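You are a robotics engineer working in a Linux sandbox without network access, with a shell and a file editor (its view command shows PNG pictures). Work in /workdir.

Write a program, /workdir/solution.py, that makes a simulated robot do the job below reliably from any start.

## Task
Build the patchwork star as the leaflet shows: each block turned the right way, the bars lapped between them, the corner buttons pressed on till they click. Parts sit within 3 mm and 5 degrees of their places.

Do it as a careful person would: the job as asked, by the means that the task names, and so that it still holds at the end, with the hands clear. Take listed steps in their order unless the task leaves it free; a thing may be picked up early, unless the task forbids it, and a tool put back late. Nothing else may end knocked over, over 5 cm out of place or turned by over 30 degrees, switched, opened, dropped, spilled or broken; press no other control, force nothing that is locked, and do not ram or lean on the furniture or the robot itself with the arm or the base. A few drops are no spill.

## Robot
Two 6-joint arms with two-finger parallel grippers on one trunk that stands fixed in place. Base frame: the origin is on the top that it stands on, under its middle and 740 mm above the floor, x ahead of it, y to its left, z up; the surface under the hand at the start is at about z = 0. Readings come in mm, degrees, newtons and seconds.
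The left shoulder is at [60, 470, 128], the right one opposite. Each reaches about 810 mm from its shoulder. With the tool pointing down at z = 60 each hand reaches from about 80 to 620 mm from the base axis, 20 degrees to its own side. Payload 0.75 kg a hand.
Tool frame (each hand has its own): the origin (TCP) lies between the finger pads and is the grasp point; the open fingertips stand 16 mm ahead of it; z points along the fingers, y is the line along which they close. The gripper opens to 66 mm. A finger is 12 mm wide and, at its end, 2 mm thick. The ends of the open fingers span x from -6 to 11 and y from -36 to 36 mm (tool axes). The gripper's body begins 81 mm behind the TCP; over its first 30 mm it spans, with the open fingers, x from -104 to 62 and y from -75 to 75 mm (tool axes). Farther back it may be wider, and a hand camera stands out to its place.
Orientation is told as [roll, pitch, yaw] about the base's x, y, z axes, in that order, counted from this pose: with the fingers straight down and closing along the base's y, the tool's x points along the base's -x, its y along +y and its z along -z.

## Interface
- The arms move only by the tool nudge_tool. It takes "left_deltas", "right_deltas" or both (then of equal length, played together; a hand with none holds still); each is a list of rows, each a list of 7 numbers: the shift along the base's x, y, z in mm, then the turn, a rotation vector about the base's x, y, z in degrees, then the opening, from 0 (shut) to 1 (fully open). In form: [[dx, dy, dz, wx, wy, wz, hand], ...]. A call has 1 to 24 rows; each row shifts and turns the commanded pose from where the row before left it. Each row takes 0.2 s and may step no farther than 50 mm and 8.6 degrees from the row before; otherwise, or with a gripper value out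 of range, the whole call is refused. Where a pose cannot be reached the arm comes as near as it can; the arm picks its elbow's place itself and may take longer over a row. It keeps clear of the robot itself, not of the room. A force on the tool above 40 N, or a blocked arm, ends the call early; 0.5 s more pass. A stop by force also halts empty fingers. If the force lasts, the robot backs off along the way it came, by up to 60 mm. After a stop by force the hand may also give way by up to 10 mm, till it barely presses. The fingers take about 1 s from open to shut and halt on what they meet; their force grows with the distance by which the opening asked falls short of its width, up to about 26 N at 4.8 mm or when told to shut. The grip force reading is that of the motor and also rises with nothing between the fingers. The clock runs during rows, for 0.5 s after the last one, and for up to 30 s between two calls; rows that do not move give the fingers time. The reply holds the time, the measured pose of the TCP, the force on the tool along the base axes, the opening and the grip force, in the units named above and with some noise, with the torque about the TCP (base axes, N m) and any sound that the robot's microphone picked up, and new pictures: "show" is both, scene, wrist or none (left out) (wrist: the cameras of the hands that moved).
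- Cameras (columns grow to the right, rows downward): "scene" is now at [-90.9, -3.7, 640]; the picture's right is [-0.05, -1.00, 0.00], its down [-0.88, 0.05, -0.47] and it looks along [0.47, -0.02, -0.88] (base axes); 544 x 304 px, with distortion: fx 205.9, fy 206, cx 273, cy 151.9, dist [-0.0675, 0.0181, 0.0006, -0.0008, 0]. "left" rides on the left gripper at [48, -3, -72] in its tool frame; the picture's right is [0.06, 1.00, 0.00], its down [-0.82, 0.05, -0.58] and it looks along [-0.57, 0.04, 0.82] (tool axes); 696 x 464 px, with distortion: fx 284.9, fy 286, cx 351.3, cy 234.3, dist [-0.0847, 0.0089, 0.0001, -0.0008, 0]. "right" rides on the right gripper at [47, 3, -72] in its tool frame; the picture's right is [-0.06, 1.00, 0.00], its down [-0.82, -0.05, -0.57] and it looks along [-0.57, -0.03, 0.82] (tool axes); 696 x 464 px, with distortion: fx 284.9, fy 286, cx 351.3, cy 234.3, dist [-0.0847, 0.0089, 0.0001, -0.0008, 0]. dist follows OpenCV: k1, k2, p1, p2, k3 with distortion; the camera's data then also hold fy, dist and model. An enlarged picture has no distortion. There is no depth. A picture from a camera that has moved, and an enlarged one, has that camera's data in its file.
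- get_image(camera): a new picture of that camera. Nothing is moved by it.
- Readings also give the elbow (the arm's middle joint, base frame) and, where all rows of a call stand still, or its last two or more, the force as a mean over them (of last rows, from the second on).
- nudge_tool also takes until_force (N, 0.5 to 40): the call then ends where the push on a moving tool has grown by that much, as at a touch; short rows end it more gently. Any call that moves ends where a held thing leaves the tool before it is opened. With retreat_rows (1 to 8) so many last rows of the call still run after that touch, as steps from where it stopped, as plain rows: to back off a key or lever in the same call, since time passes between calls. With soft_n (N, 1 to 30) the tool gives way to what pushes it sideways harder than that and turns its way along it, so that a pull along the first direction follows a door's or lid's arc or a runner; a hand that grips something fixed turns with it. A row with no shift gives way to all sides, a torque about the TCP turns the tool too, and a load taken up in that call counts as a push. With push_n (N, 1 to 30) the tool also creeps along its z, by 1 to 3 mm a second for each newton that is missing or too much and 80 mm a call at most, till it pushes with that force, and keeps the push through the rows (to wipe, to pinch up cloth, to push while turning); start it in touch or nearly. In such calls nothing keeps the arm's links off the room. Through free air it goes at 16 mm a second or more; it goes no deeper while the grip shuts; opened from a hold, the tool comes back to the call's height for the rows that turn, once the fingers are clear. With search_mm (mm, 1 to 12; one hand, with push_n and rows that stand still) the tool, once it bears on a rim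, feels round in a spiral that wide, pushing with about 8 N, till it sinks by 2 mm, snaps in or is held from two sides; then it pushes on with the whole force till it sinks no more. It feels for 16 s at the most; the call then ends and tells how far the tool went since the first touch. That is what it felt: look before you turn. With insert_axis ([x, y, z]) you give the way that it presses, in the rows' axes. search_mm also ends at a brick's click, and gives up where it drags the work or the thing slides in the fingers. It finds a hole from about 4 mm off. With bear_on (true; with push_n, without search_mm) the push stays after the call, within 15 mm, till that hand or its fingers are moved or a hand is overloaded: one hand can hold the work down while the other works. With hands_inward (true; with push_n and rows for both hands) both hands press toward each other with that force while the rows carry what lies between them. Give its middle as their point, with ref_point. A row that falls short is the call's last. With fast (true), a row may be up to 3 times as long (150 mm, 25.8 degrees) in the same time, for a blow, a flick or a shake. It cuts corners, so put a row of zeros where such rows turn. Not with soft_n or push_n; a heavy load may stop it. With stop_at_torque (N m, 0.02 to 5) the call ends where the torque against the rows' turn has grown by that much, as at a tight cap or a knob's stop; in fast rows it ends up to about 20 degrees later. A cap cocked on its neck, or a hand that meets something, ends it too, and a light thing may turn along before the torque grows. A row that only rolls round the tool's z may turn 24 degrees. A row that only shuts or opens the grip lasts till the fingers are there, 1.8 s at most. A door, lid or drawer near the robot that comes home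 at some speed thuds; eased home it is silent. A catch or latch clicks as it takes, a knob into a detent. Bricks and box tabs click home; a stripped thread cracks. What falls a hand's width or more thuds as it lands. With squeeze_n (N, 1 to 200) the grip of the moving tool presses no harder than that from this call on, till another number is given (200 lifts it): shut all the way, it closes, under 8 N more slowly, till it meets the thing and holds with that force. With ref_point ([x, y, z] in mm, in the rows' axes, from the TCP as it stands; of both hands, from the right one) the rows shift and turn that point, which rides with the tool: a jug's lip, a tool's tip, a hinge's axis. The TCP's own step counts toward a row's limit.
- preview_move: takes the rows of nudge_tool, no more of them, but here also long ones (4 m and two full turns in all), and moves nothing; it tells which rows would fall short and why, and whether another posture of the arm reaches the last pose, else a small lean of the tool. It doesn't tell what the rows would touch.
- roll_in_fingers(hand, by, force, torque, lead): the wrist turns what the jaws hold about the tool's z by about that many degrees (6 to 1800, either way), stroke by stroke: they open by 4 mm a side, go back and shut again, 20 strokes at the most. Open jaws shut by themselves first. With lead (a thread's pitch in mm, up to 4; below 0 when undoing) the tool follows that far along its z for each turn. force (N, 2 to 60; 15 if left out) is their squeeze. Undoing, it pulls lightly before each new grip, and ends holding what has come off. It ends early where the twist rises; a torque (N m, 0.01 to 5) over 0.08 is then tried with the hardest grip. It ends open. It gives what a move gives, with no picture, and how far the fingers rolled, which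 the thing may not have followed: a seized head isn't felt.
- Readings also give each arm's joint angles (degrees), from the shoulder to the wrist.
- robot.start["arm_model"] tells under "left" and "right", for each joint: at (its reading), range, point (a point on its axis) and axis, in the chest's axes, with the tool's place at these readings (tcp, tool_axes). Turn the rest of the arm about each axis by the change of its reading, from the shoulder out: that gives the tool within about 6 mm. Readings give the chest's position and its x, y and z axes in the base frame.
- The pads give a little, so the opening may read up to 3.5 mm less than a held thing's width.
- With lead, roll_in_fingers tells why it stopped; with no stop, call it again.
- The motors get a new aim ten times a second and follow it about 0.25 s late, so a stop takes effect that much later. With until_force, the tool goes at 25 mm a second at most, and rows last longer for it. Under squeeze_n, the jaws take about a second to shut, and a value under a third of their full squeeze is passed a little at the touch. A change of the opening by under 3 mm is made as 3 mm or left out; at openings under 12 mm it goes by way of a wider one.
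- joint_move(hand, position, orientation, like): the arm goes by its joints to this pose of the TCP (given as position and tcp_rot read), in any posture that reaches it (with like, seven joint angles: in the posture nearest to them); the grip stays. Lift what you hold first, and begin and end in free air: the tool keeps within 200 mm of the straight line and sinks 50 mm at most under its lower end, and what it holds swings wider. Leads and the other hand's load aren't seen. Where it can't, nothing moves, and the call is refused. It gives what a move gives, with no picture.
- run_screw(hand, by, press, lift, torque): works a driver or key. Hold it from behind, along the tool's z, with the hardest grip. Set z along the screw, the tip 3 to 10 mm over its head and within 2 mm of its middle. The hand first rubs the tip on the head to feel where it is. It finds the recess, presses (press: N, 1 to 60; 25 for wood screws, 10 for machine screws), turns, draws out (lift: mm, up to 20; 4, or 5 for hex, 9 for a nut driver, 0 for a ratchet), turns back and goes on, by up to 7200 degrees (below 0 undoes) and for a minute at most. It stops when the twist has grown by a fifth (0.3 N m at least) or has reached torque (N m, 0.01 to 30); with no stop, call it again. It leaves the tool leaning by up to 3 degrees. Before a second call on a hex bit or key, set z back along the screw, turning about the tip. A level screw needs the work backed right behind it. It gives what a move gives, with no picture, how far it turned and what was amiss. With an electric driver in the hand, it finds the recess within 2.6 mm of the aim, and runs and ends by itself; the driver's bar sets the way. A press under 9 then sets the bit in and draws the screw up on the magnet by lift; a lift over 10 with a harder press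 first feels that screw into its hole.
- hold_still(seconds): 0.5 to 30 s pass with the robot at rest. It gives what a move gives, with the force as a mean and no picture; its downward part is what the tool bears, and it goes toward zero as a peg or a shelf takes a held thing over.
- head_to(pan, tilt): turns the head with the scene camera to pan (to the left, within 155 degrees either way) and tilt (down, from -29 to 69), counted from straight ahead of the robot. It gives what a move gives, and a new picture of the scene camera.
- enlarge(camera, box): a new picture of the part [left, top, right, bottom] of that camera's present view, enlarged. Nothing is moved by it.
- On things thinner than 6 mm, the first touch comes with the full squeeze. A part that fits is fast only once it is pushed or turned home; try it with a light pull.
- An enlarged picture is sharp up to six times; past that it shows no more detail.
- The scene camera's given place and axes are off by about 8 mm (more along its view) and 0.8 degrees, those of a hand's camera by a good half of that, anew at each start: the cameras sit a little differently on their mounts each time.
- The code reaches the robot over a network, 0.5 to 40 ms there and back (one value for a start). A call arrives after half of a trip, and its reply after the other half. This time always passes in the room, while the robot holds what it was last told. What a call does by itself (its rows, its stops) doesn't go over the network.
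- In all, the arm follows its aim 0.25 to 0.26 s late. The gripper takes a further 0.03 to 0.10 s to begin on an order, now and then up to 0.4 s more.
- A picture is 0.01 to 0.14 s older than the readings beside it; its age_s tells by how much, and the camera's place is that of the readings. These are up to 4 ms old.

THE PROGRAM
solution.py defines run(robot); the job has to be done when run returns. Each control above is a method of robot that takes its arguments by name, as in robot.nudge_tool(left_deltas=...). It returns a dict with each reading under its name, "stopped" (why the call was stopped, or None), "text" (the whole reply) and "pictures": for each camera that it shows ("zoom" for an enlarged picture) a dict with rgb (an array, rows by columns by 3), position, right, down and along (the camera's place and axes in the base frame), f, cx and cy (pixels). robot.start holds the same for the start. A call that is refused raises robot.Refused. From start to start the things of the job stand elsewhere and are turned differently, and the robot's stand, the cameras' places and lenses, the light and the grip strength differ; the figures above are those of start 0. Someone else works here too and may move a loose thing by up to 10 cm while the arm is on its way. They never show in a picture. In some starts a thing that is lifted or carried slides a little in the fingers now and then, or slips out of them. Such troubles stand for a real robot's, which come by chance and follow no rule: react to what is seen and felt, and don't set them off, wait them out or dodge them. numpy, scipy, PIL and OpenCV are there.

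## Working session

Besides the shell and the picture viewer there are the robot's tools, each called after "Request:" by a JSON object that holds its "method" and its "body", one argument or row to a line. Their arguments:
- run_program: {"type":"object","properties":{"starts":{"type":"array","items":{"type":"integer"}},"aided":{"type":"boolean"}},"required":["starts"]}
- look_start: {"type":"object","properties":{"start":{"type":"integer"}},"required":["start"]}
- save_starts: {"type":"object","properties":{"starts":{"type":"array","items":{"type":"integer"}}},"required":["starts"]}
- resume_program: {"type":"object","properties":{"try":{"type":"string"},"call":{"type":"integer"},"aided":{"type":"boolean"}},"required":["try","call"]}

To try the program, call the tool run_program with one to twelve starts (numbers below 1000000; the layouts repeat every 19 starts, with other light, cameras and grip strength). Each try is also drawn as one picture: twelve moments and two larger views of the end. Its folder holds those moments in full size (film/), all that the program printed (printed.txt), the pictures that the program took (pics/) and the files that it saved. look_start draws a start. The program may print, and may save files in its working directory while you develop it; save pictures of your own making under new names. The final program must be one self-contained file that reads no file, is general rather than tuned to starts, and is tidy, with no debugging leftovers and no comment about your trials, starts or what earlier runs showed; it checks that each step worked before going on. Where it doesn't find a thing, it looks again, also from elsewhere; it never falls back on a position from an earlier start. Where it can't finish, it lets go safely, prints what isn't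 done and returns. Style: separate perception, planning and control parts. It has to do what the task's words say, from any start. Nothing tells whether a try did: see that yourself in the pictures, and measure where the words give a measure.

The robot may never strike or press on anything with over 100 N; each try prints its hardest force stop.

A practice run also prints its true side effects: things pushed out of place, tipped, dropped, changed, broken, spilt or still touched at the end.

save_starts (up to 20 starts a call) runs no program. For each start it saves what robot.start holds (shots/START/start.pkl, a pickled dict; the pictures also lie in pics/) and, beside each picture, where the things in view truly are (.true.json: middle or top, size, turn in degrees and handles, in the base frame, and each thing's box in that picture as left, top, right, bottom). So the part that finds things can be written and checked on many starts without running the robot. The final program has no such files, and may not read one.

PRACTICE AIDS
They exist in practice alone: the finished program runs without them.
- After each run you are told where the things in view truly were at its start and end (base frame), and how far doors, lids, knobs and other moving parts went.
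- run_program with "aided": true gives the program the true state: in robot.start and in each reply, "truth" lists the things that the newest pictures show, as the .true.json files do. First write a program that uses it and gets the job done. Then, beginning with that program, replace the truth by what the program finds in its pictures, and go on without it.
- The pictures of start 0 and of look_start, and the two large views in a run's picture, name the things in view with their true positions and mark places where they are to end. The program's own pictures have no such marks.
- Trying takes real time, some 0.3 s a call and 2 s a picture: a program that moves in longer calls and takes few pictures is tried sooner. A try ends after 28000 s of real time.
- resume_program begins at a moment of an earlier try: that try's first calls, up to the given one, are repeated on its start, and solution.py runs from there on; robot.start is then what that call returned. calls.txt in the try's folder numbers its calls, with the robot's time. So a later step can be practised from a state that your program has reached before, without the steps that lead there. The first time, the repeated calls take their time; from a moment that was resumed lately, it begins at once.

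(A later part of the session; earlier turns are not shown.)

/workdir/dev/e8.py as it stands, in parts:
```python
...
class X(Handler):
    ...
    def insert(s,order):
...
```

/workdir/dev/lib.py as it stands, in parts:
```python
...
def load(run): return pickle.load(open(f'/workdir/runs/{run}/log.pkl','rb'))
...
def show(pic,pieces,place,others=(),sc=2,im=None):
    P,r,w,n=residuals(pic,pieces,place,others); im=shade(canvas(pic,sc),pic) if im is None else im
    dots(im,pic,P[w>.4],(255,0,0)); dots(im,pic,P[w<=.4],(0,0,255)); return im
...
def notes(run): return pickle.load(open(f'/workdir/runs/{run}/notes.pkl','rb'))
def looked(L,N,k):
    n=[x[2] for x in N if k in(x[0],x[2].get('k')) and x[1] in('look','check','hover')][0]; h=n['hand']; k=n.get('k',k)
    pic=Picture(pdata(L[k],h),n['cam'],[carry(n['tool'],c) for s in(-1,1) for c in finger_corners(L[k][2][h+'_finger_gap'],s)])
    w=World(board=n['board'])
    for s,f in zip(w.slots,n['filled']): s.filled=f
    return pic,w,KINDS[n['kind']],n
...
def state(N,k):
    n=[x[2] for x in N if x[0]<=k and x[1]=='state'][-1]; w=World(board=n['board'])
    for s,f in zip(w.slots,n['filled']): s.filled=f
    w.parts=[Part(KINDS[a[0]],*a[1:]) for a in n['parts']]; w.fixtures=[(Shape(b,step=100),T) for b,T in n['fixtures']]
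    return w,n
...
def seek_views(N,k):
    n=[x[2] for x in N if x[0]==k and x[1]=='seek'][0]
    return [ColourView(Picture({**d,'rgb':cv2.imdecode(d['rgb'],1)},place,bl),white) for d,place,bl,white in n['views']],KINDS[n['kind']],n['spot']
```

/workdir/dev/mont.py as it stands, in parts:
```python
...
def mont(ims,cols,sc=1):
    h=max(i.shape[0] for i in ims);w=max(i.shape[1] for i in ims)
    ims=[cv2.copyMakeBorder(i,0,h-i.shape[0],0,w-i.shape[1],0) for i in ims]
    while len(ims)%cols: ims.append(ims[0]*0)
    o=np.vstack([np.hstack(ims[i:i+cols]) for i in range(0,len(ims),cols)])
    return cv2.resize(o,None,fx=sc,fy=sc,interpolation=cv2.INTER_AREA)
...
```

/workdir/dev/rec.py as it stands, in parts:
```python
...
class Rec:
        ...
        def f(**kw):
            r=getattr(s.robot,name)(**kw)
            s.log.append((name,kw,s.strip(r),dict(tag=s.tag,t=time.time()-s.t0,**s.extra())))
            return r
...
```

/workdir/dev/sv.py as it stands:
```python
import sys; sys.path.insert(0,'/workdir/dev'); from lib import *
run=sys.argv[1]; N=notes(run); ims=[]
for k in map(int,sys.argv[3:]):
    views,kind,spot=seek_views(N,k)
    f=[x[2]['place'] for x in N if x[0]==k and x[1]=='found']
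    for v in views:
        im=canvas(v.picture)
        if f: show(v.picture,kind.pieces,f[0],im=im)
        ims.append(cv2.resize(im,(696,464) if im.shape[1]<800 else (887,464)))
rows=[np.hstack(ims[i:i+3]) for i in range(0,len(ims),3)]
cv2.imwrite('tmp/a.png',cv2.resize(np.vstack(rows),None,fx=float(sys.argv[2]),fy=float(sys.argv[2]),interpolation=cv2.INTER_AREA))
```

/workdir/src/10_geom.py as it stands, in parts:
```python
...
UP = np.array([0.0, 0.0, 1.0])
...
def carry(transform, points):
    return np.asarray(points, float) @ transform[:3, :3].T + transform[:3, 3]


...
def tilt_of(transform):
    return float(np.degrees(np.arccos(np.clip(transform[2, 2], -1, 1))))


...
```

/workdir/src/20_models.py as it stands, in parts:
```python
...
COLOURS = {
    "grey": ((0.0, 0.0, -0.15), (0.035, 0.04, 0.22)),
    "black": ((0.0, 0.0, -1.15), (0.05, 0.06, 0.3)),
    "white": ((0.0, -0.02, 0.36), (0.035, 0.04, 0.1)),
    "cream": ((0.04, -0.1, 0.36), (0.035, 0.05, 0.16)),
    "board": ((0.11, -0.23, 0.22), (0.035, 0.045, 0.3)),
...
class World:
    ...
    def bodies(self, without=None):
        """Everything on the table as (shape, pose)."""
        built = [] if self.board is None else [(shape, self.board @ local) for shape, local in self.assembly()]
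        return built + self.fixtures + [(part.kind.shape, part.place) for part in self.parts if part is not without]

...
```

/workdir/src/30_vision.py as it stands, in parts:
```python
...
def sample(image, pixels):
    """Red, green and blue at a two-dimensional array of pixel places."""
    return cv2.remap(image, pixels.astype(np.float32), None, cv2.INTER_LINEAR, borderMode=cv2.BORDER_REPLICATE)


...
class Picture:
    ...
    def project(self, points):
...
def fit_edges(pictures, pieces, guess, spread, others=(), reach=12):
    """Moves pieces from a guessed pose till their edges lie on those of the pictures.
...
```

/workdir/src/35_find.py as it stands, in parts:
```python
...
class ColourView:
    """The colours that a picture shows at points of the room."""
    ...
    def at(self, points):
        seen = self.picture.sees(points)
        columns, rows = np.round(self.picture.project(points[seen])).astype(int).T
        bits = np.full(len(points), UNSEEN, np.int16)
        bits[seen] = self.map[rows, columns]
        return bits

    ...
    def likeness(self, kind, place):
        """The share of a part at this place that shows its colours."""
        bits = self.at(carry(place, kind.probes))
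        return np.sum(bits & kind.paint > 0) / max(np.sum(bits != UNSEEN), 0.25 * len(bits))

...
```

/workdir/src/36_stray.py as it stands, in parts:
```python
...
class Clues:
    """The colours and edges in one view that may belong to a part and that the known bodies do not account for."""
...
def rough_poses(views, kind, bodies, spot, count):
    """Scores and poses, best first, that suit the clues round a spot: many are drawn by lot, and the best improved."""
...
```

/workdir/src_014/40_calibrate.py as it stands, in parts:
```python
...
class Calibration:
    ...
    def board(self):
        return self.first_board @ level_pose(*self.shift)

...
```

View /workdir/tmp/a.png

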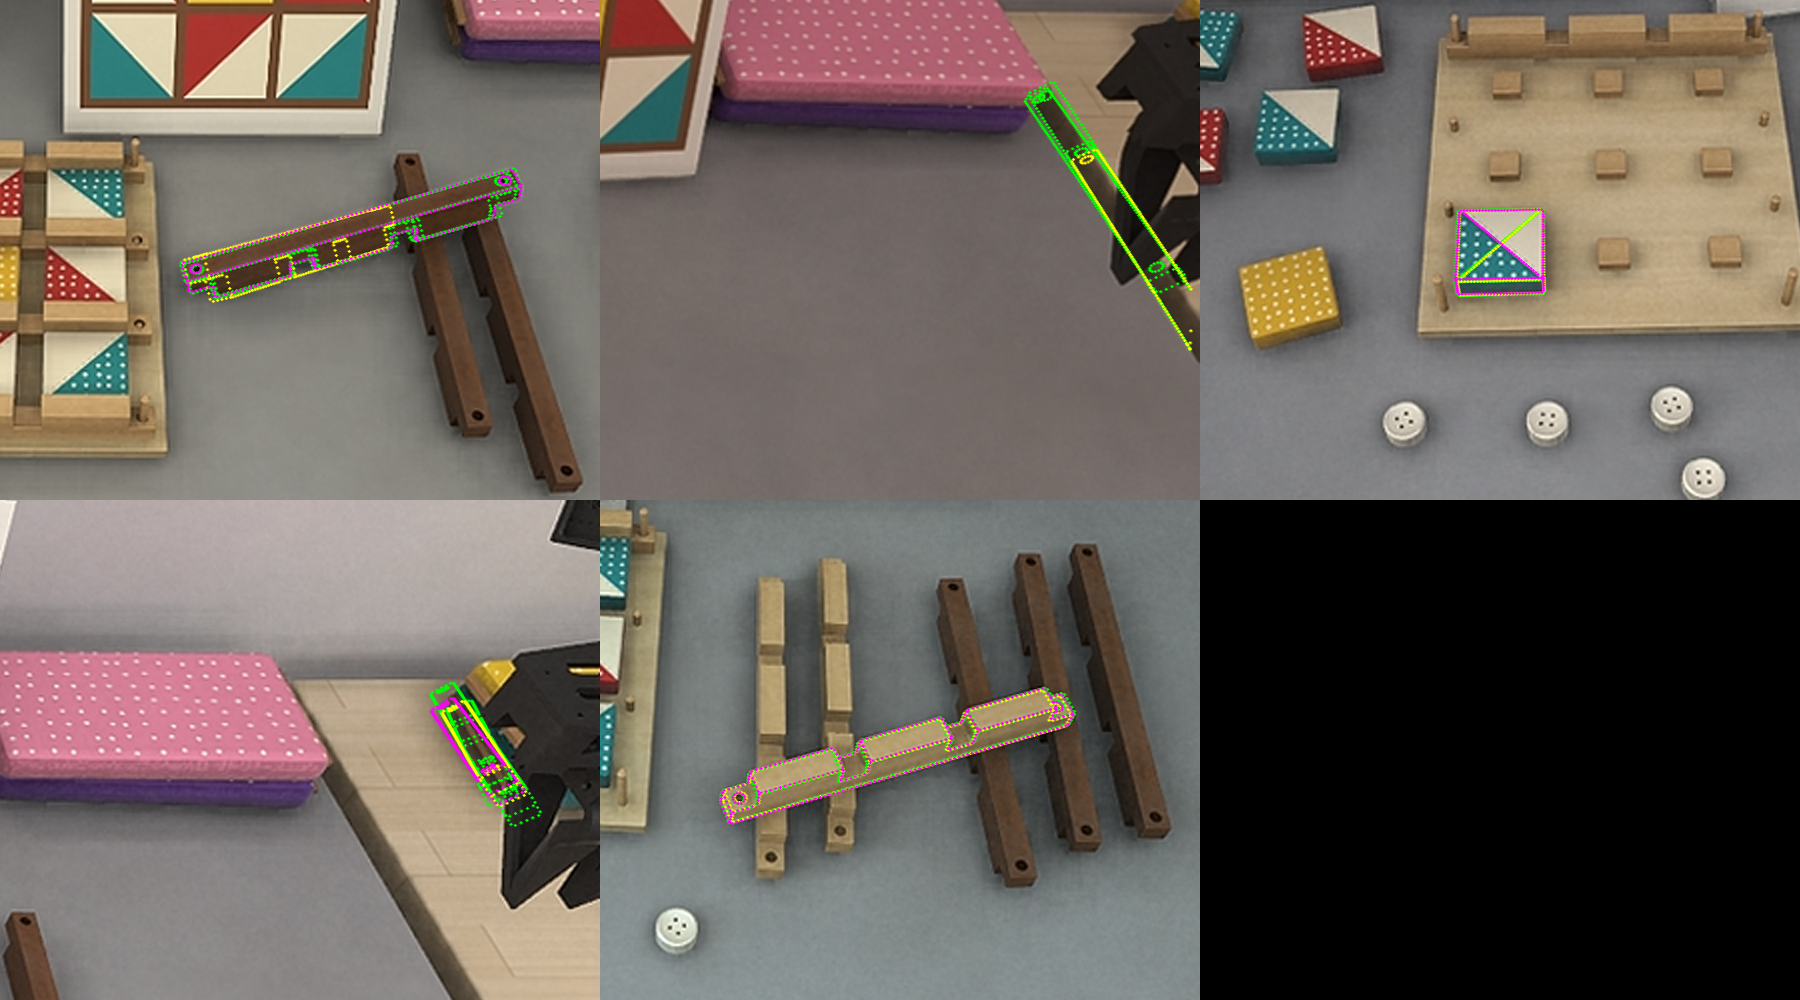

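```bash
cd /workdir && sed -i 's/        if f: show(v.picture,kind.pieces,f\[0\],im=im)/        if f and len(visible_edges(v.picture,kind.pieces,f[0],())[0]): show(v.picture,kind.pieces,f[0],im=im)/' dev/sv.py && python3 dev/sv.py 015_start103 0.8 129 244; grep -E "^129 " runs/015_start103/dbg.txt | cut -c1-150 | awk 'NR%4==1' | head -12
```

```text
129    try [347.36 305.36  31.54] 51 -158 q 0.45 [0.22, 0.45, 0.74] 577 like 0.7 ev -265.0 False
129    try [350.33 307.43  23.18] 122 -155 q 0.49 [0.3, 0.54, 0.8] 517 like 0.71 ev -147.79 True
129    try [359.58 306.74  23.71] 39 -151 q 0.47 [0.28, 0.4, 0.75] 595 like 0.6 ev -217.26 False
129    try [357.61 307.77  23.94] 143 -159 q 0.5 [0.32, 0.41, 0.78] 616 like 0.82 ev -162.96 False
129    try [356.27 304.92  29.65] 39 -150 q 0.49 [0.24, 0.45, 0.77] 595 like 0.58 ev -175.31 False
129    try [355.49 304.4   29.03] 140 -149 q 0.46 [0.26, 0.41, 0.71] 616 like 0.79 ev -276.58 False
129    try [342.86 298.51  41.8 ] 43 -158 q 0.45 [0.21, 0.38, 0.82] 631 like 0.69 ev -295.8 False
129    try [341.55 298.07  42.6 ] 136 -158 q 0.43 [0.24, 0.35, 0.75] 652 like 0.71 ev -375.15 False
129    try [355.74 306.6   22.37] 37 -74 q 0.5 [0.28, 0.4, 0.85] 595 like 0.58 ev -129.44 False
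129    try [355.48 306.6   22.43] 143 -74 q 0.5 [0.32, 0.41, 0.81] 616 like 0.7 ev -135.47 True
129    try [429.61  43.89  21.39] 6 -100 q 0.37 [0.0, 0.46, 0.27] 352 like 0.0 ev -250.4 False
129    try [430.12  43.31  21.02] 174 -99 q 0.39 [0.0, 0.47, 0.3] 348 like 0.0 ev -225.6 True
```

View /workdir/tmp/a.png

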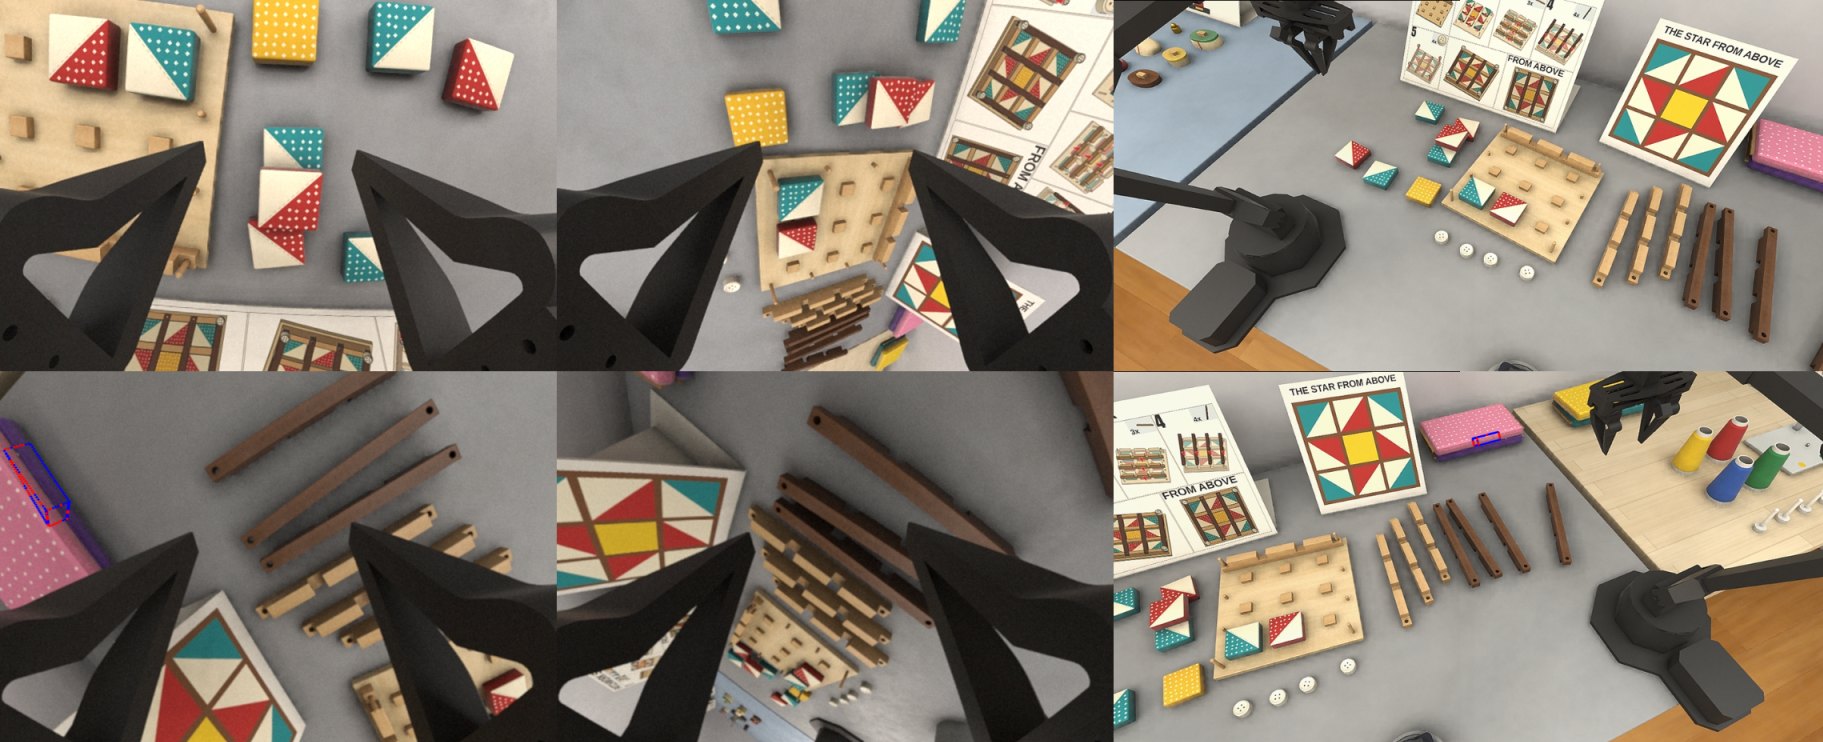

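```bash
cd /workdir && grep -E "STAGED|FOUND|RESCUE|SETBACK|SURVEY|MOVE.*button| hover " runs/015_start103/dbg.txt | awk '$1>2130' | cut -c1-140 | head -60; python3 - <<'EOF'
import sys; sys.path.insert(0,'/workdir/dev'); from lib import *
L=load('015_start103'); print(len(L), L[-1][3])
EOF
```

```text
2159 FOUND True [201.8  -89.36   5.38] 91
2159 SURVEY 6 6
2159 RESCUE right dark bar [201.8  -89.36   5.38] cost 27.26 room 14.0 pad [ 0.  5. 14.] dir [ 0. -1. -0.]
2161 hover 0.99 [-0.2   2.14 -0.21 -0.09 -0.08 -0.21]
2163 hover 0.99 [-0.26  0.28  0.03 -0.05  0.01 -0.01]
2172 hover 0.98 [ 0.99 -0.2   2.19  0.    0.12 -0.17]
2174 hover 1.0 [-0.41 -0.1  -0.08  0.01 -0.17 -0.05]
2204 SURVEY 6 6
2207 hover 1.0 [ 1.24 -0.03  1.38  0.   -0.08 -0.05]
2209 hover 1.0 [ 0.13 -0.22 -0.11  0.   -0.01  0.04]
2240 hover 1.0 [ 1.78  0.29 -0.16 -0.    0.04 -0.1 ]
2242 hover 1.0 [ 1.31  0.17 -0.21 -0.    0.02  0.01]
2258 hover 1.0 [-2.85  0.59  1.96  0.    0.1  -0.13]
2260 hover 1.0 [-0.19  0.17 -0.72 -0.    0.03  0.04]
2289 MOVE left button [185.7  166.43] [-106.5 -106.5] lean 12 reach 313
2291 hover 0.86 [-0.13  0.55 -0.32  0.01 -0.01  0.  ]
2293 hover 0.77 [ 0.03 -0.19 -0.37 -0.05  0.   -0.  ]
2298 STAGED button [224.37 211.24  73.71] 0.52 0
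2301 SETBACK staged drop
2310 SURVEY 4 4
2310 MOVE left button [187.78 119.9 ] [-106.5 -106.5] lean 24 reach 313
2313 hover 0.77 [-0.46  0.44 -1.39  0.01  0.01  0.  ]
2315 hover 0.14 [ 0.12  0.03  0.88 -0.   -0.    2.96]
2315 SETBACK the button is not where it was
2340 FOUND False [187.36 120.31   7.  ] 0
2340 SURVEY 4 4
2340 MOVE left button [191.77  52.19] [-106.5 -106.5] lean 0 reach 313
2342 hover 0.91 [-0.6   0.87 -0.42  0.02  0.03  0.  ]
2345 hover 0.97 [-0.1   0.01  0.23  0.01  0.07 -0.  ]
2350 STAGED button [257.36 166.52  72.71] 0.6 0
2353 SETBACK staged drop
2376 FOUND True [183.49 184.81  11.  ] 86
2376 SURVEY 4 4
2376 RESCUE left button [183.49 184.81  11.  ] cost 28.72 room 14.0 pad [ 0.   0.  10.5] dir [-0.98  0.   -0.17]
2378 hover 0.91 [ 2.1  -0.33 -0.66 -1.15 -0.49  0.  ]
2383 hover 0.86 [-2.25 -0.21  0.65 -0.68  1.91 -0.  ]
2408 SURVEY 4 4
2408 MOVE right button [189.35   1.  ] [ 106.5 -106.5] lean 12 reach 532
2410 hover 0.46 [ 2.58 -4.01 -0.05  0.   -0.01  0.  ]
2410 SETBACK the button is not where it was
2491 SURVEY 3 4
2491 MOVE right button [187.76 119.91] [ 106.5 -106.5] lean 24 reach 532
2495 hover 0.79 [-0.18 -1.03 -1.65  0.02  0.02  0.  ]
2497 hover 0.36 [ 0.3  -0.39  1.3   0.01 -0.   -0.  ]
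2497 SETBACK the button is not where it was
2523 FOUND False [187.46 120.31   7.  ] 0
2523 SURVEY 4 4
2523 MOVE left button [187.46 120.31] [-106.5 -106.5] lean 12 reach 313
2526 hover 0.84 [ 0.02 -0.14 -0.67 -0.01  0.01  0.  ]
2528 hover 0.33 [ 0.17  0.18  0.33 -0.04  0.02 -0.  ]
2528 SETBACK the button is not where it was
2552 FOUND False [187.31 119.87   7.  ] 0
2552 SURVEY 4 4
2552 MOVE left button [187.31 119.87] [-106.5 -106.5] lean 24 reach 313
2554 hover 0.87 [ 0.32  0.1  -1.6   0.01 -0.01  6.16]
2556 hover 0.3 [ 0.21 -0.09  1.18 -0.    0.   -0.  ]
2556 SETBACK the button is not where it was
2581 FOUND False [187.33 119.95   7.  ] 0
2581 SURVEY 4 4
2581 MOVE left button [187.33 119.95] [-106.5 -106.5] lean 0 reach 313
2835 {'tag': None, 't': 11902.509769201279}
```

View /workdir/runs/015_start103/film.png

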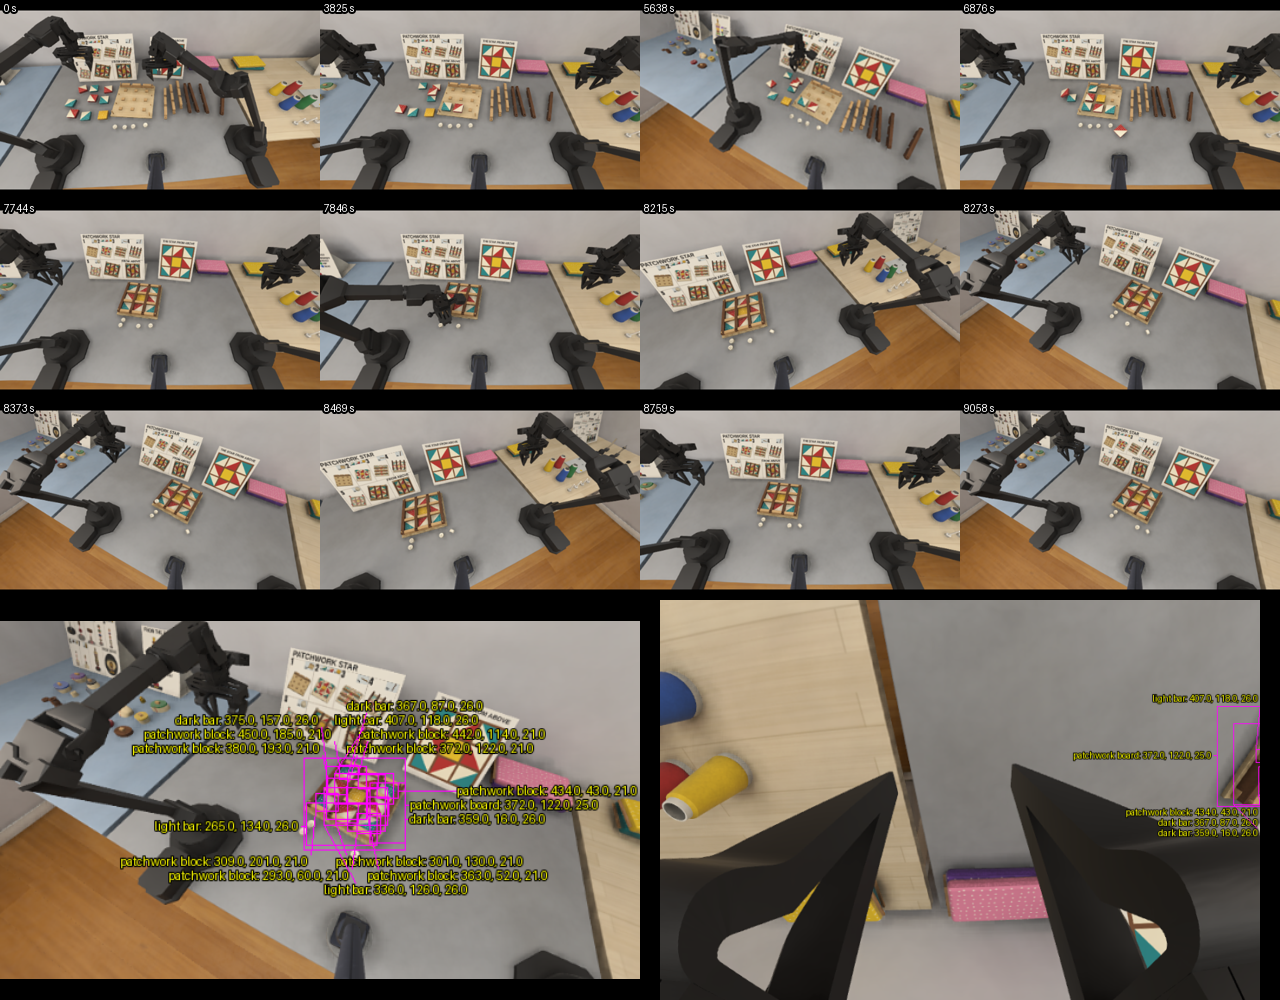

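```bash
cd /workdir && cat > tmp/b1.py <<'EOF'
import sys; sys.path.insert(0,'/workdir/dev'); from lib import *
run='015_start103'; L=load(run); N=notes(run); ims=[]
for k in (2293,2315,2410,2528):
    pic,w,kind,n=looked(L,N,k); _,st=state(N,k); v=ColourView(pic,st['whites'][n['hand']])
    fit=fit_edges([pic],kind.pieces,n['place'],(8,8,5,.3,.3,5),(),8)
    P=carry(n['place'],kind.probes); c=sample(pic.smooth,pic.project(P)[None])[0]; lg=np.log(c/v.white)
    print(k,round(fit.quality,2),v.likeness(kind,n['place']),'white',v.white,'col',np.median(c,0),'feat',np.median(np.c_[lg[:,0]-lg[:,1],lg[:,2]-lg[:,1],lg.mean(1)],0).round(3),[list(COLOURS)[int(np.log2(b))] for b in np.unique(v.at(P))])
    ims.append(show(pic,kind.pieces,n['place'],sc=1))
cv2.imwrite('tmp/a.png',mont(ims,2,1))
EOF
python3 tmp/b1.py
```

```text
2293 0.96 0.6666666666666666 white [163.57 159.56 156.39] col [165.93 153.97 136.06] feat [ 0.05 -0.1  -0.05] ['grey', 'cream', 'board', 'dark']
2315 0.95 0.041666666666666664 white [163.57 159.56 156.39] col [141.74 129.74 114.33] feat [ 0.06 -0.11 -0.22] ['grey', 'cream', 'board']
2410 0.48 0.8333333333333334 white [142.87 139.08 134.71] col [194.6 183.  163.8] feat [ 0.03 -0.08  0.26] ['grey', 'white', 'cream']
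2528 0.93 0.22727272727272727 white [163.57 159.56 156.39] col [140.29 130.29 113.7 ] feat [ 0.05 -0.11 -0.22] ['grey', 'black', 'cream', 'board']
```

View /workdir/tmp/a.png

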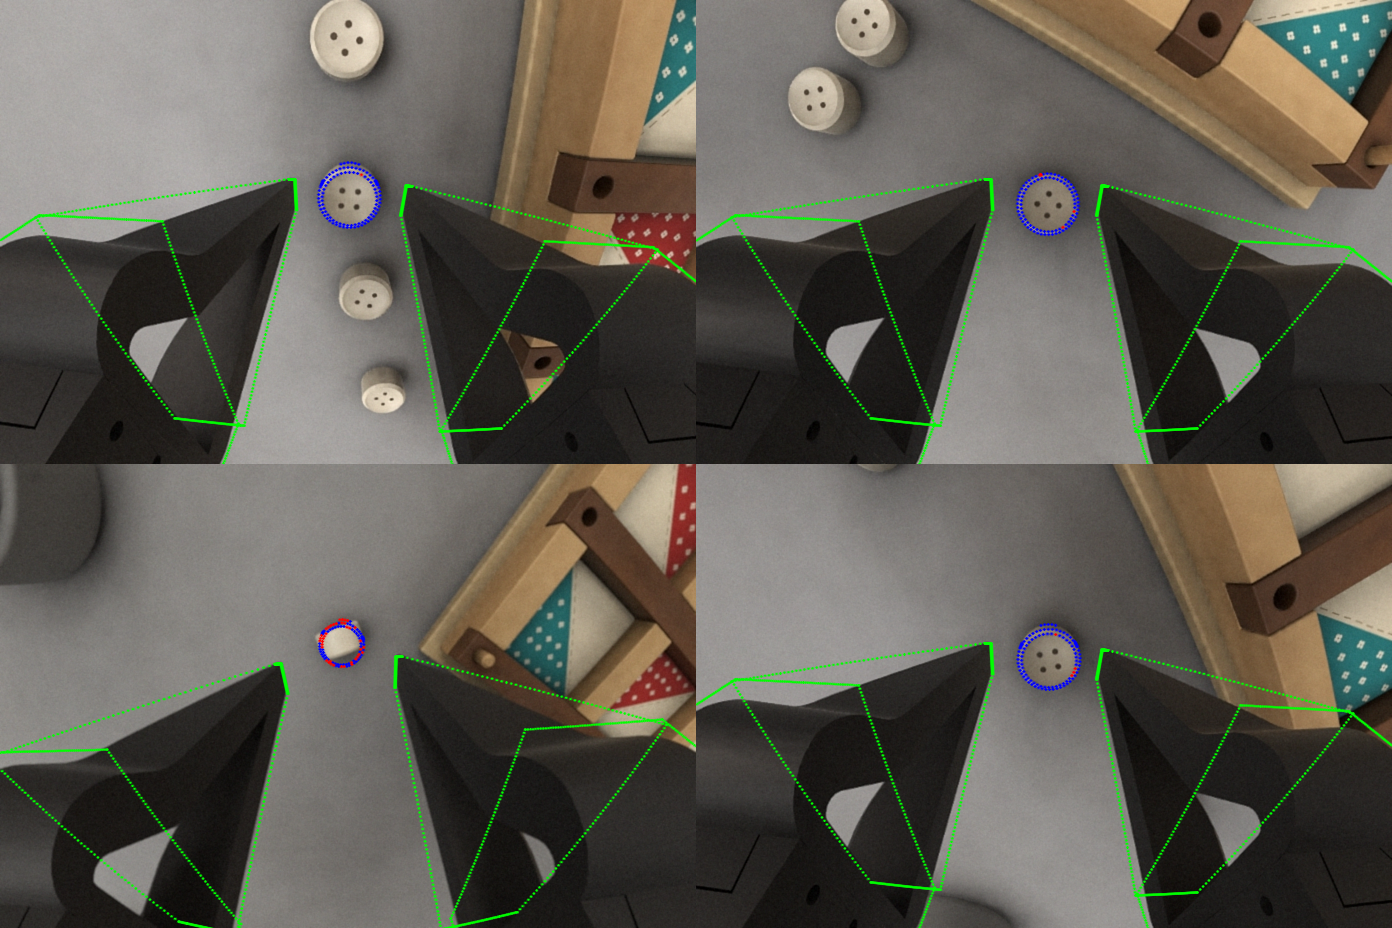

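```bash
cd /workdir && cat > dev/seeks.py <<'EOF'
import sys; sys.path.insert(0,'/workdir/dev'); from lib import *
def unknown(L,N,k):
    """true things near call k that the program's world does not hold"""
    w,_=state(N,k); known=[p.middle for p in w.parts]+[carry(w.board@s.local,s.kind.middle) for s in w.slots if s.filled]+[w.board[:3,3]+25*UP]
    out={}
    for j in range(max(0,k-25),k+1):
        if L[j][0]=='head_to' and j>k-25:
            pass
    js=[j for j in range(k,-1,-1) if L[j][0]=='head_to'][:3]+list(range(k-5,k+1))
    for j in js:
        for t in L[j][2].get('truth') or []:
            c=np.array(t['centre'])
            if min(np.linalg.norm(c-x) for x in known)>9: out[tuple(int(x) for x in np.round(c))]=t
    return out
if __name__=='__main__':
  for run in sys.argv[1:]:
    L=load(run); N=notes(run); last=None
    for k,what,n in N:
        if what!='seek': continue
        u=unknown(L,N,k); f=[x[2]['place'] for x in N if x[0]==k and x[1]=='found']; kind=KINDS[n['kind']]
        near=[(c,t['name'][:5],t['tilt'],t['yaw']) for c,t in u.items() if t['name'].split()[-1]==kind.family and abs(np.array(c[:2])-n['spot']).max()<150]
        if near or f: print(run[4:],k,kind.name,n['spot'].round(),near,'FOUND %s %d'%(carry(f[0],kind.middle).round(),tilt_of(f[0])) if f else '')
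EOF
python3 dev/seeks.py 015_start100 015_start101 015_start102 | sed 's/start//; s/  */ /g' | cut -c1-150
```

```text
100 306 button [140. 270.] [] FOUND [289. 318. 6.] 7
100 478 light bar [134. 25.] [((155, -17, 8), 'light', 90, 138.0)] 
100 496 light bar [140. 0.] [((155, -17, 8), 'light', 90, 138.0)] 
100 502 light bar [420. 0.] [] FOUND [290. 129. 6.] 82
100 547 light bar [290. 129.] [((155, -17, 8), 'light', 90, 138.0)] 
100 551 light bar [218. 58.] [((155, -17, 8), 'light', 90, 138.0)] 
100 563 light bar [140. 0.] [((155, -17, 8), 'light', 90, 138.0)] 
100 640 light bar [131. -28.] [((232, 0, 17), 'light', 95, -47.0), ((155, -17, 8), 'light', 90, 138.0)] FOUND [231. -1. 17.] 94
100 646 light bar [131. -28.] [((155, -17, 8), 'light', 90, 138.0)] 
100 662 light bar [140. 0.] [((155, -17, 8), 'light', 90, 138.0)] 
100 827 light bar [140. 0.] [((155, -17, 8), 'light', 90, 138.0)] 
100 967 light bar [359. 128.] [((294, 137, 48), 'light', 90, 57.0), ((291, 129, 26), 'light', 0, 88.0)] 
100 971 light bar [420. 270.] [((294, 137, 48), 'light', 90, 57.0), ((291, 129, 26), 'light', 0, 88.0)] 
100 975 light bar [140. 270.] [] FOUND [294. 136. 48.] 91
100 979 light bar [359. 128.] [((291, 129, 26), 'light', 0, 88.0)] 
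100 984 light bar [420. 0.] [((291, 129, 26), 'light', 0, 88.0)] 
100 990 light bar [140. 0.] [((155, -17, 8), 'light', 90, 138.0)] 
100 1009 light bar [420. 270.] [((291, 129, 26), 'light', 0, 88.0)] 
100 1093 light bar [ 262. -133.] [((156, -17, 8), 'light', 90, 139.0)] 
100 1110 light bar [140. 0.] [((156, -17, 8), 'light', 90, 139.0)] 
100 1218 light bar [140. 0.] [((156, -17, 8), 'light', 90, 139.0)] 
100 1286 light bar [140. 0.] [((156, -17, 8), 'light', 90, 139.0)] 
100 1365 light bar [140. 0.] [((156, -17, 8), 'light', 90, 139.0)] 
100 1435 light bar [140. 0.] [] FOUND [155. -19. 6.] 90
100 1707 dark bar [140. 0.] [] FOUND [207. 59. 12.] 61
100 1863 dark bar [420. 540.] [] FOUND [391. 87. 24.] 4
100 2001 dark bar [460. 86.] [] FOUND [391. 87. 27.] 2
100 2043 dark bar [417. 75.] [] FOUND [391. 87. 25.] 6
100 2172 dark bar [166. 85.] [] FOUND [169. 57. 7.] 91
100 2467 button [502. -40.] [] FOUND [502. -33. 7.] 0
101 174 red block [329. 94.] [((340, 130, 33), 'patch', 23, 82.0)] 
101 178 red block [420. 0.] [] FOUND [340. 127. 33.] 22
101 289 teal block [420. 540.] [((422, 418, 19), 'patch', 23, -174.0), ((468, 431, 9), 'patch', 0, 2.0)] 
101 295 teal block [420. 270.] [((422, 418, 19), 'patch', 23, -174.0)] 
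101 427 teal block [335. 31.] [((340, 88, 39), 'patch', 0, -113.0)] 
101 431 teal block [420. 0.] [] FOUND [340. 85. 39.] 1
101 503 teal block [330. 24.] [((411, 124, 39), 'patch', 0, -60.0)] 
101 507 teal block [420. 0.] [((411, 124, 39), 'patch', 0, -60.0)] 
101 513 teal block [420. 270.] [] FOUND [411. 121. 39.] 0
101 710 teal block [140. 270.] [] FOUND [266. 104. 23.] 33
101 858 light bar [130. 29.] [] FOUND [177. 6. 16.] 90
101 1184 dark bar [ 333. -219.] [] FOUND [ 347. -220. 8.] 90
102 134 red block [335. 37.] [] FOUND [359. 152. 27.] 29
102 440 teal block [140. 270.] [] FOUND [273. 119. 23.] 29
102 526 teal block [469. -37.] [((395, -97, 38), 'patch', 2, -48.0)] 
102 532 teal block [420. 0.] [] FOUND [402. -95. 38.] 2
102 648 light bar [301. 32.] [] FOUND [ 341. -126. 31.] 74
102 754 light bar [370. 31.] [] FOUND [365. -7. 43.] 0
102 840 light bar [371. 35.] [] FOUND [248. 17. 7.] 90
102 949 light bar [134. 2.] [] FOUND [206. -38. 4.] 90
102 1118 dark bar [ 420. -270.] [((344, -287, 8), 'dark ', 90, -3.0)] FOUND [ 353. -286. 9.] 90
102 1590 dark bar [329. 73.] [] FOUND [398. 68. 40.] 179
```

```bash
cd /workdir && python3 dev/sv.py 015_start100 0.8 306 478 502; grep -E "^(478|502) " runs/015_start100/dbg.txt | cut -c1-150 | awk 'NR%4==1' | head -16;  grep -E "STAGED|FOUND|RESCUE|SETBACK|SURVEY|MOVE|hover|gripped|RESULT|down" runs/015_start100/dbg.txt | awk '$1>395 && $1<545' | cut -c1-140
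```

```text
478    try [285.17 118.08  15.13] 43 82 q 0.42 [0.09, 0.4, 0.66] 352 like 0.83 ev -215.57 True
478    try [287.2  126.56   9.65] 40 86 q 0.55 [0.09, 0.67, 0.74] 174 like 0.88 ev 1.46 True
478    try [268.25 119.51  61.42] 22 74 q 0.42 [0.08, 0.22, 0.83] 732 like 0.94 ev -467.09 True
478    try [286.68 126.22  11.67] 41 86 q 0.56 [0.13, 0.67, 0.72] 199 like 0.9 ev 12.48 True
478    try [287.12 126.01  12.48] 44 -94 q 0.52 [0.12, 0.66, 0.67] 204 like 0.93 ev -25.62 True
478    try [361.44 121.43  12.69] 6 -93 q 0.62 [0.65, 0.52, 0.65] 261 like 0.4 ev 81.1 True
478    try [424.26 121.03  24.69] 8 -90 q 0.7 [0.0, 0.68, 0.71] 384 like 0.24 ev 236.7 True
478 SEEK light bar 0.62 [420. 540.] [505.92 708.76  52.03]
502    try [289.78 119.62   5.34] 90 89 q 0.7 [0.0, 0.81, 0.67] 131 like 0.77 ev 95.07 True
502    try [289.28 131.51  10.46] 94 88 q 0.76 [0.5, 0.84, 0.76] 196 like 0.81 ev 193.46 True
502    try [288.93 112.08   6.7 ] 99 88 q 0.63 [0.0, 0.0, 0.65] 52 like 0.75 ev 20.9 True
502    try [289.72 112.24   6.84] 99 87 q 0.7 [0.0, 0.81, 0.67] 69 like 0.75 ev 47.74 True
502    try [291.12 126.05   4.82] 96 88 q 0.83 [0.75, 0.0, 1.0] 24 like 0.79 ev 32.58 True
502    try [360.37 127.08  18.37] 110 -92 q 0.49 [0.33, 0.56, 0.58] 259 like 0.31 ev -70.91 True
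502    try [431.28 121.05  20.39] 96 -90 q 0.46 [0.24, 0.42, 0.56] 207 like 0.2 ev -75.05 True
398 hover 0.99 [-0.17 -0.03  0.27 -0.02 -0.06 -0.02]
402 gripped 14.9 [0.8 0.2 0. ]
408 down [-0.2  -0.57  0.98 -0.04  0.01 -0.04] [ 0.4 -2.2 11.8]
411 MOVE left light bar [130.6  -29.89] [   0.  -106.5] lean 0 reach 413
414 hover 1.0 [ 2.15 -0.89 -1.41 -0.02  0.13 -0.02]
416 hover 0.99 [-0.14  0.12  0.16  0.03  0.16  0.02]
418 gripped 14.9 [-0.3  1.6  4.5]
433 RESULT light bar [   0.  -106.5] tries 1
437 MOVE right light bar [ 373.69 -118.02] None lean 10 reach 505
441 hover 0.97 [ 0.44  0.2  -0.53 -0.05 -0.17  0.02]
443 hover 0.99 [-0.05  0.21  0.12 -0.01 -0.17  0.04]
446 gripped 14.9 [2.3 2.3 0.7]
450 STAGED light bar [146.36  -2.52  71.96] 0.83 0
453 SETBACK staged drop
502 FOUND True [289.62 129.13   6.48] 83
502 SURVEY 10 10
502 RESCUE left button [216.39 161.58   7.  ] cost 6.79 room 14.0 pad [ 0.   0.  10.5] dir [-0.13  0.11 -0.98]
504 hover 0.84 [ 1.72  1.61 -2.71  0.03  0.03  0.  ]
506 hover 0.76 [ 0.03  0.13  1.76  0.   -0.01 -0.  ]
508 gripped 22.4 [-0.3  1.2  6.1]
519 down [-0.63 -0.12 -0.43 -0.15  0.19  0.12] [-1.7  3.7 10.8]
```

View /workdir/tmp/a.png

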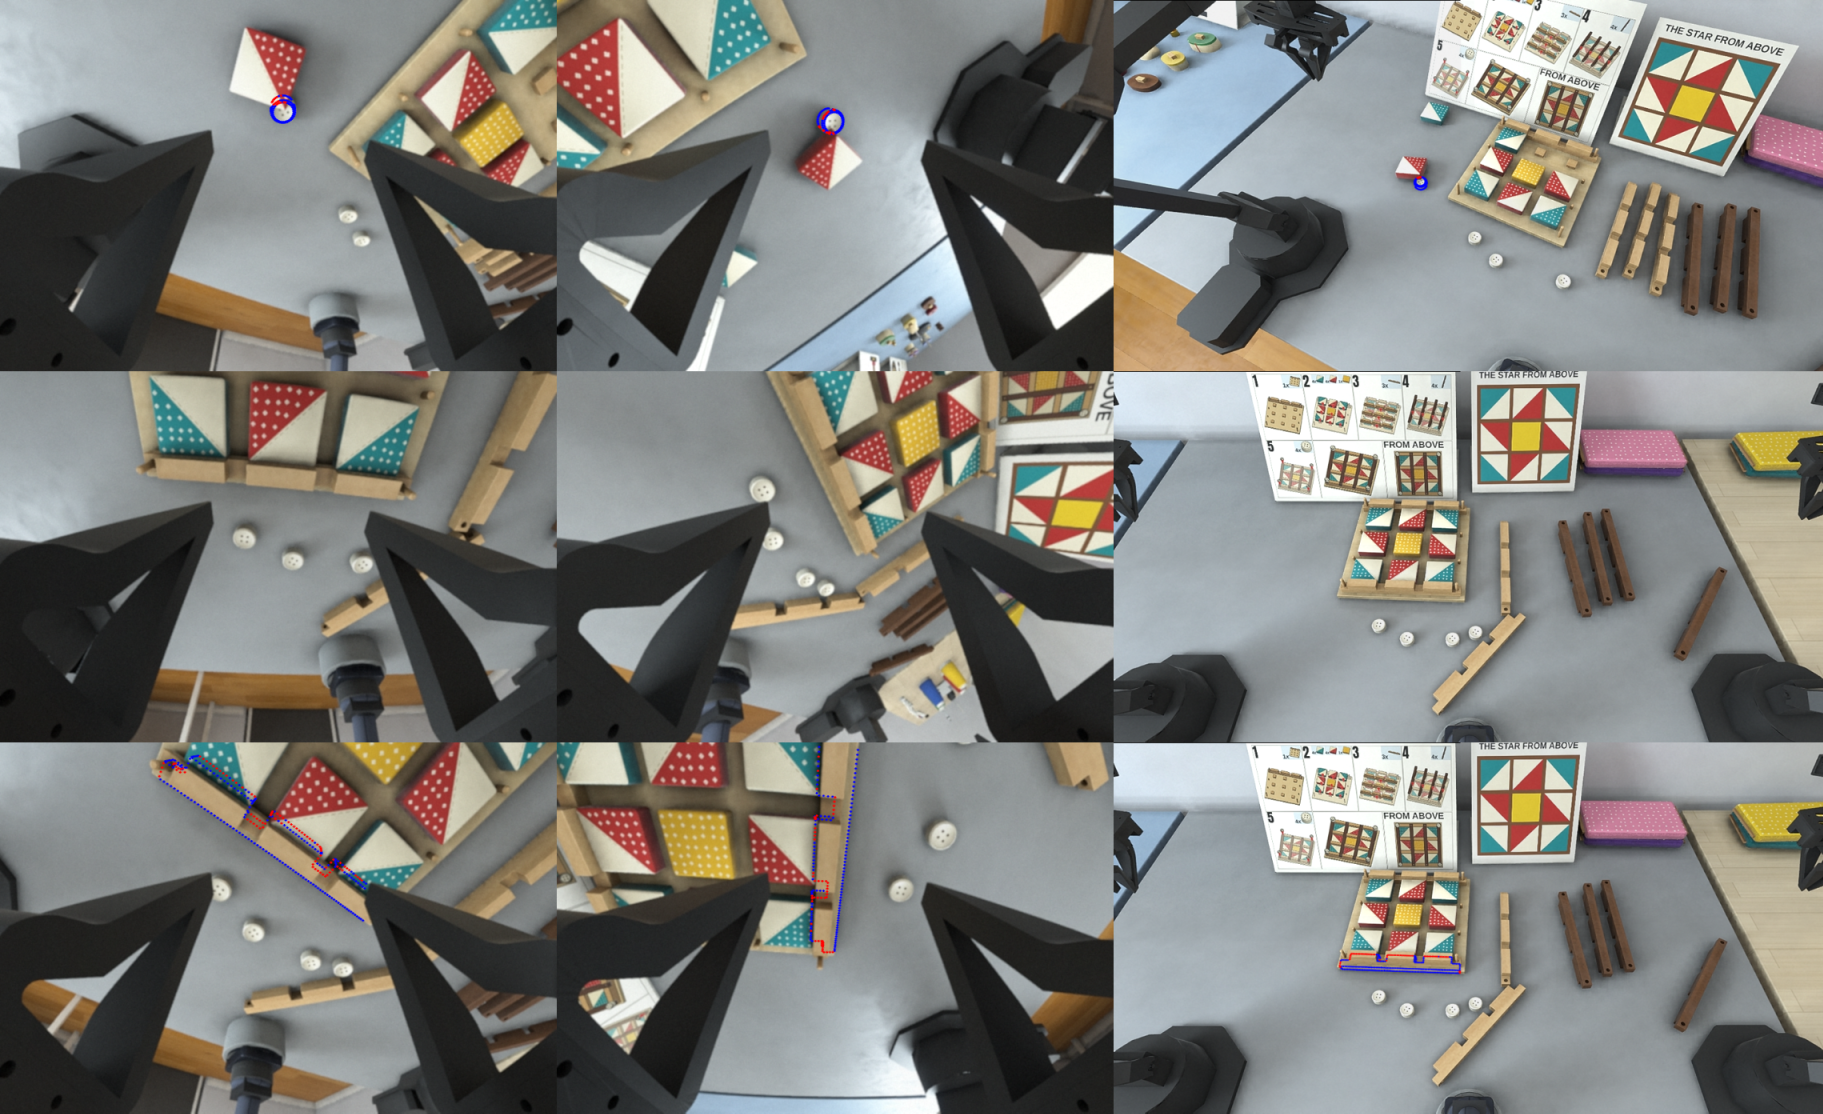

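```bash
cd /workdir && cat > tmp/w1.py <<'EOF'
import sys; sys.path.insert(0,'/workdir/dev'); from lib import *
ims=[]
for a in sys.argv[1:]:
    run,k=a.split(':'); run='015_start'+run; k=int(k); N=notes(run); views,kind,spot=seek_views(N,k); w,_=state(N,k)
    v=views[-1]; c=Clues(v,kind,w.bodies(),np.random.default_rng(0))
    wim=np.zeros(c.worth.shape+(3,),np.uint8); wim[c.worth>.9]=(0,255,0); wim[abs(c.worth-.4)<.1]=(0,110,0); wim[c.worth==0]=90; wim[...,2]=np.maximum(wim[...,2],abs(c.edges)*255)
    t=time.time(); r=rough_poses([v],kind,w.bodies(),spot,3); print(k,kind.name,[(round(float(s),2),carry(p,kind.middle).round(),round(tilt_of(p))) for s,p in r],round(time.time()-t,1))
    ims+=[PAL[v.map],wim]
cv2.imwrite('tmp/a.png',mont(ims,2,.85))
EOF
python3 tmp/w1.py 100:478 103:2430 101:289 2>&1 | tail -5; grep -E "SEEK" runs/015_start103/dbg.txt | awk '$1>2410 && $1<2491' | cut -c1-140
```

```text
                                                                                     ~~~~~~~~~~^^^^^
  File "/workdir/dev/lib.py", line 81, in seek_views
    n=[x[2] for x in N if x[0]==k and x[1]=='seek'][0]
      ~~~~~~~~~~~~~~~~~~~~~~~~~~~~~~~~~~~~~~~~~~~~~^^^
IndexError: list index out of range
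2429 SEEK button 0.81 [196.03  -1.64] [299.32  76.14  14.42]
2433 SEEK button 1.64 [ 140. -540.] [  67.71 -698.04   57.67]
2440 SEEK button 1.46 [ 420. -540.] [ 384.02 -560.94   18.04]
2445 SEEK button 0.9 [140. 540.] [-12.7  716.34  39.36]
2452 SEEK button 0.89 [420. 540.] [370.03 711.76  42.24]
2458 SEEK button 0.84 [420.   0.] [364.39  36.44  17.89]
2465 SEEK button 0.81 [140.   0.] [299.33  76.22  14.35]
2469 SEEK button 0.8 [420. 270.] [383.82 211.53  15.07]
2475 SEEK button 0.74 [140. 270.] [290.13 113.83  33.88]
2480 SEEK button 0.68 [ 420. -270.] [ 586.32 -332.97   35.8 ]
2486 SEEK button 0.39 [ 140. -270.] [ 140. -270.   10.]
```

```bash
cd /workdir && python3 tmp/w1.py 100:478 103:2433 101:289 2>&1 | tail -5
```

```text
478 light bar [(0.56, array([280., 130.,  40.]), 31), (0.56, array([272., 116.,  52.]), 36), (0.56, array([270., 126.,  57.]), 32)] 1.9
2433 button [(0.81, array([300.,  76.,  13.]), 74), (0.81, array([310.,  62.,  14.]), 57), (0.8, array([341.,  35.,  51.]), 96)] 1.8
289 teal block [(1.34, array([463., 419.,  26.]), 35), (1.32, array([466., 420.,  24.]), 32), (1.32, array([459., 416.,  31.]), 36)] 1.9
```

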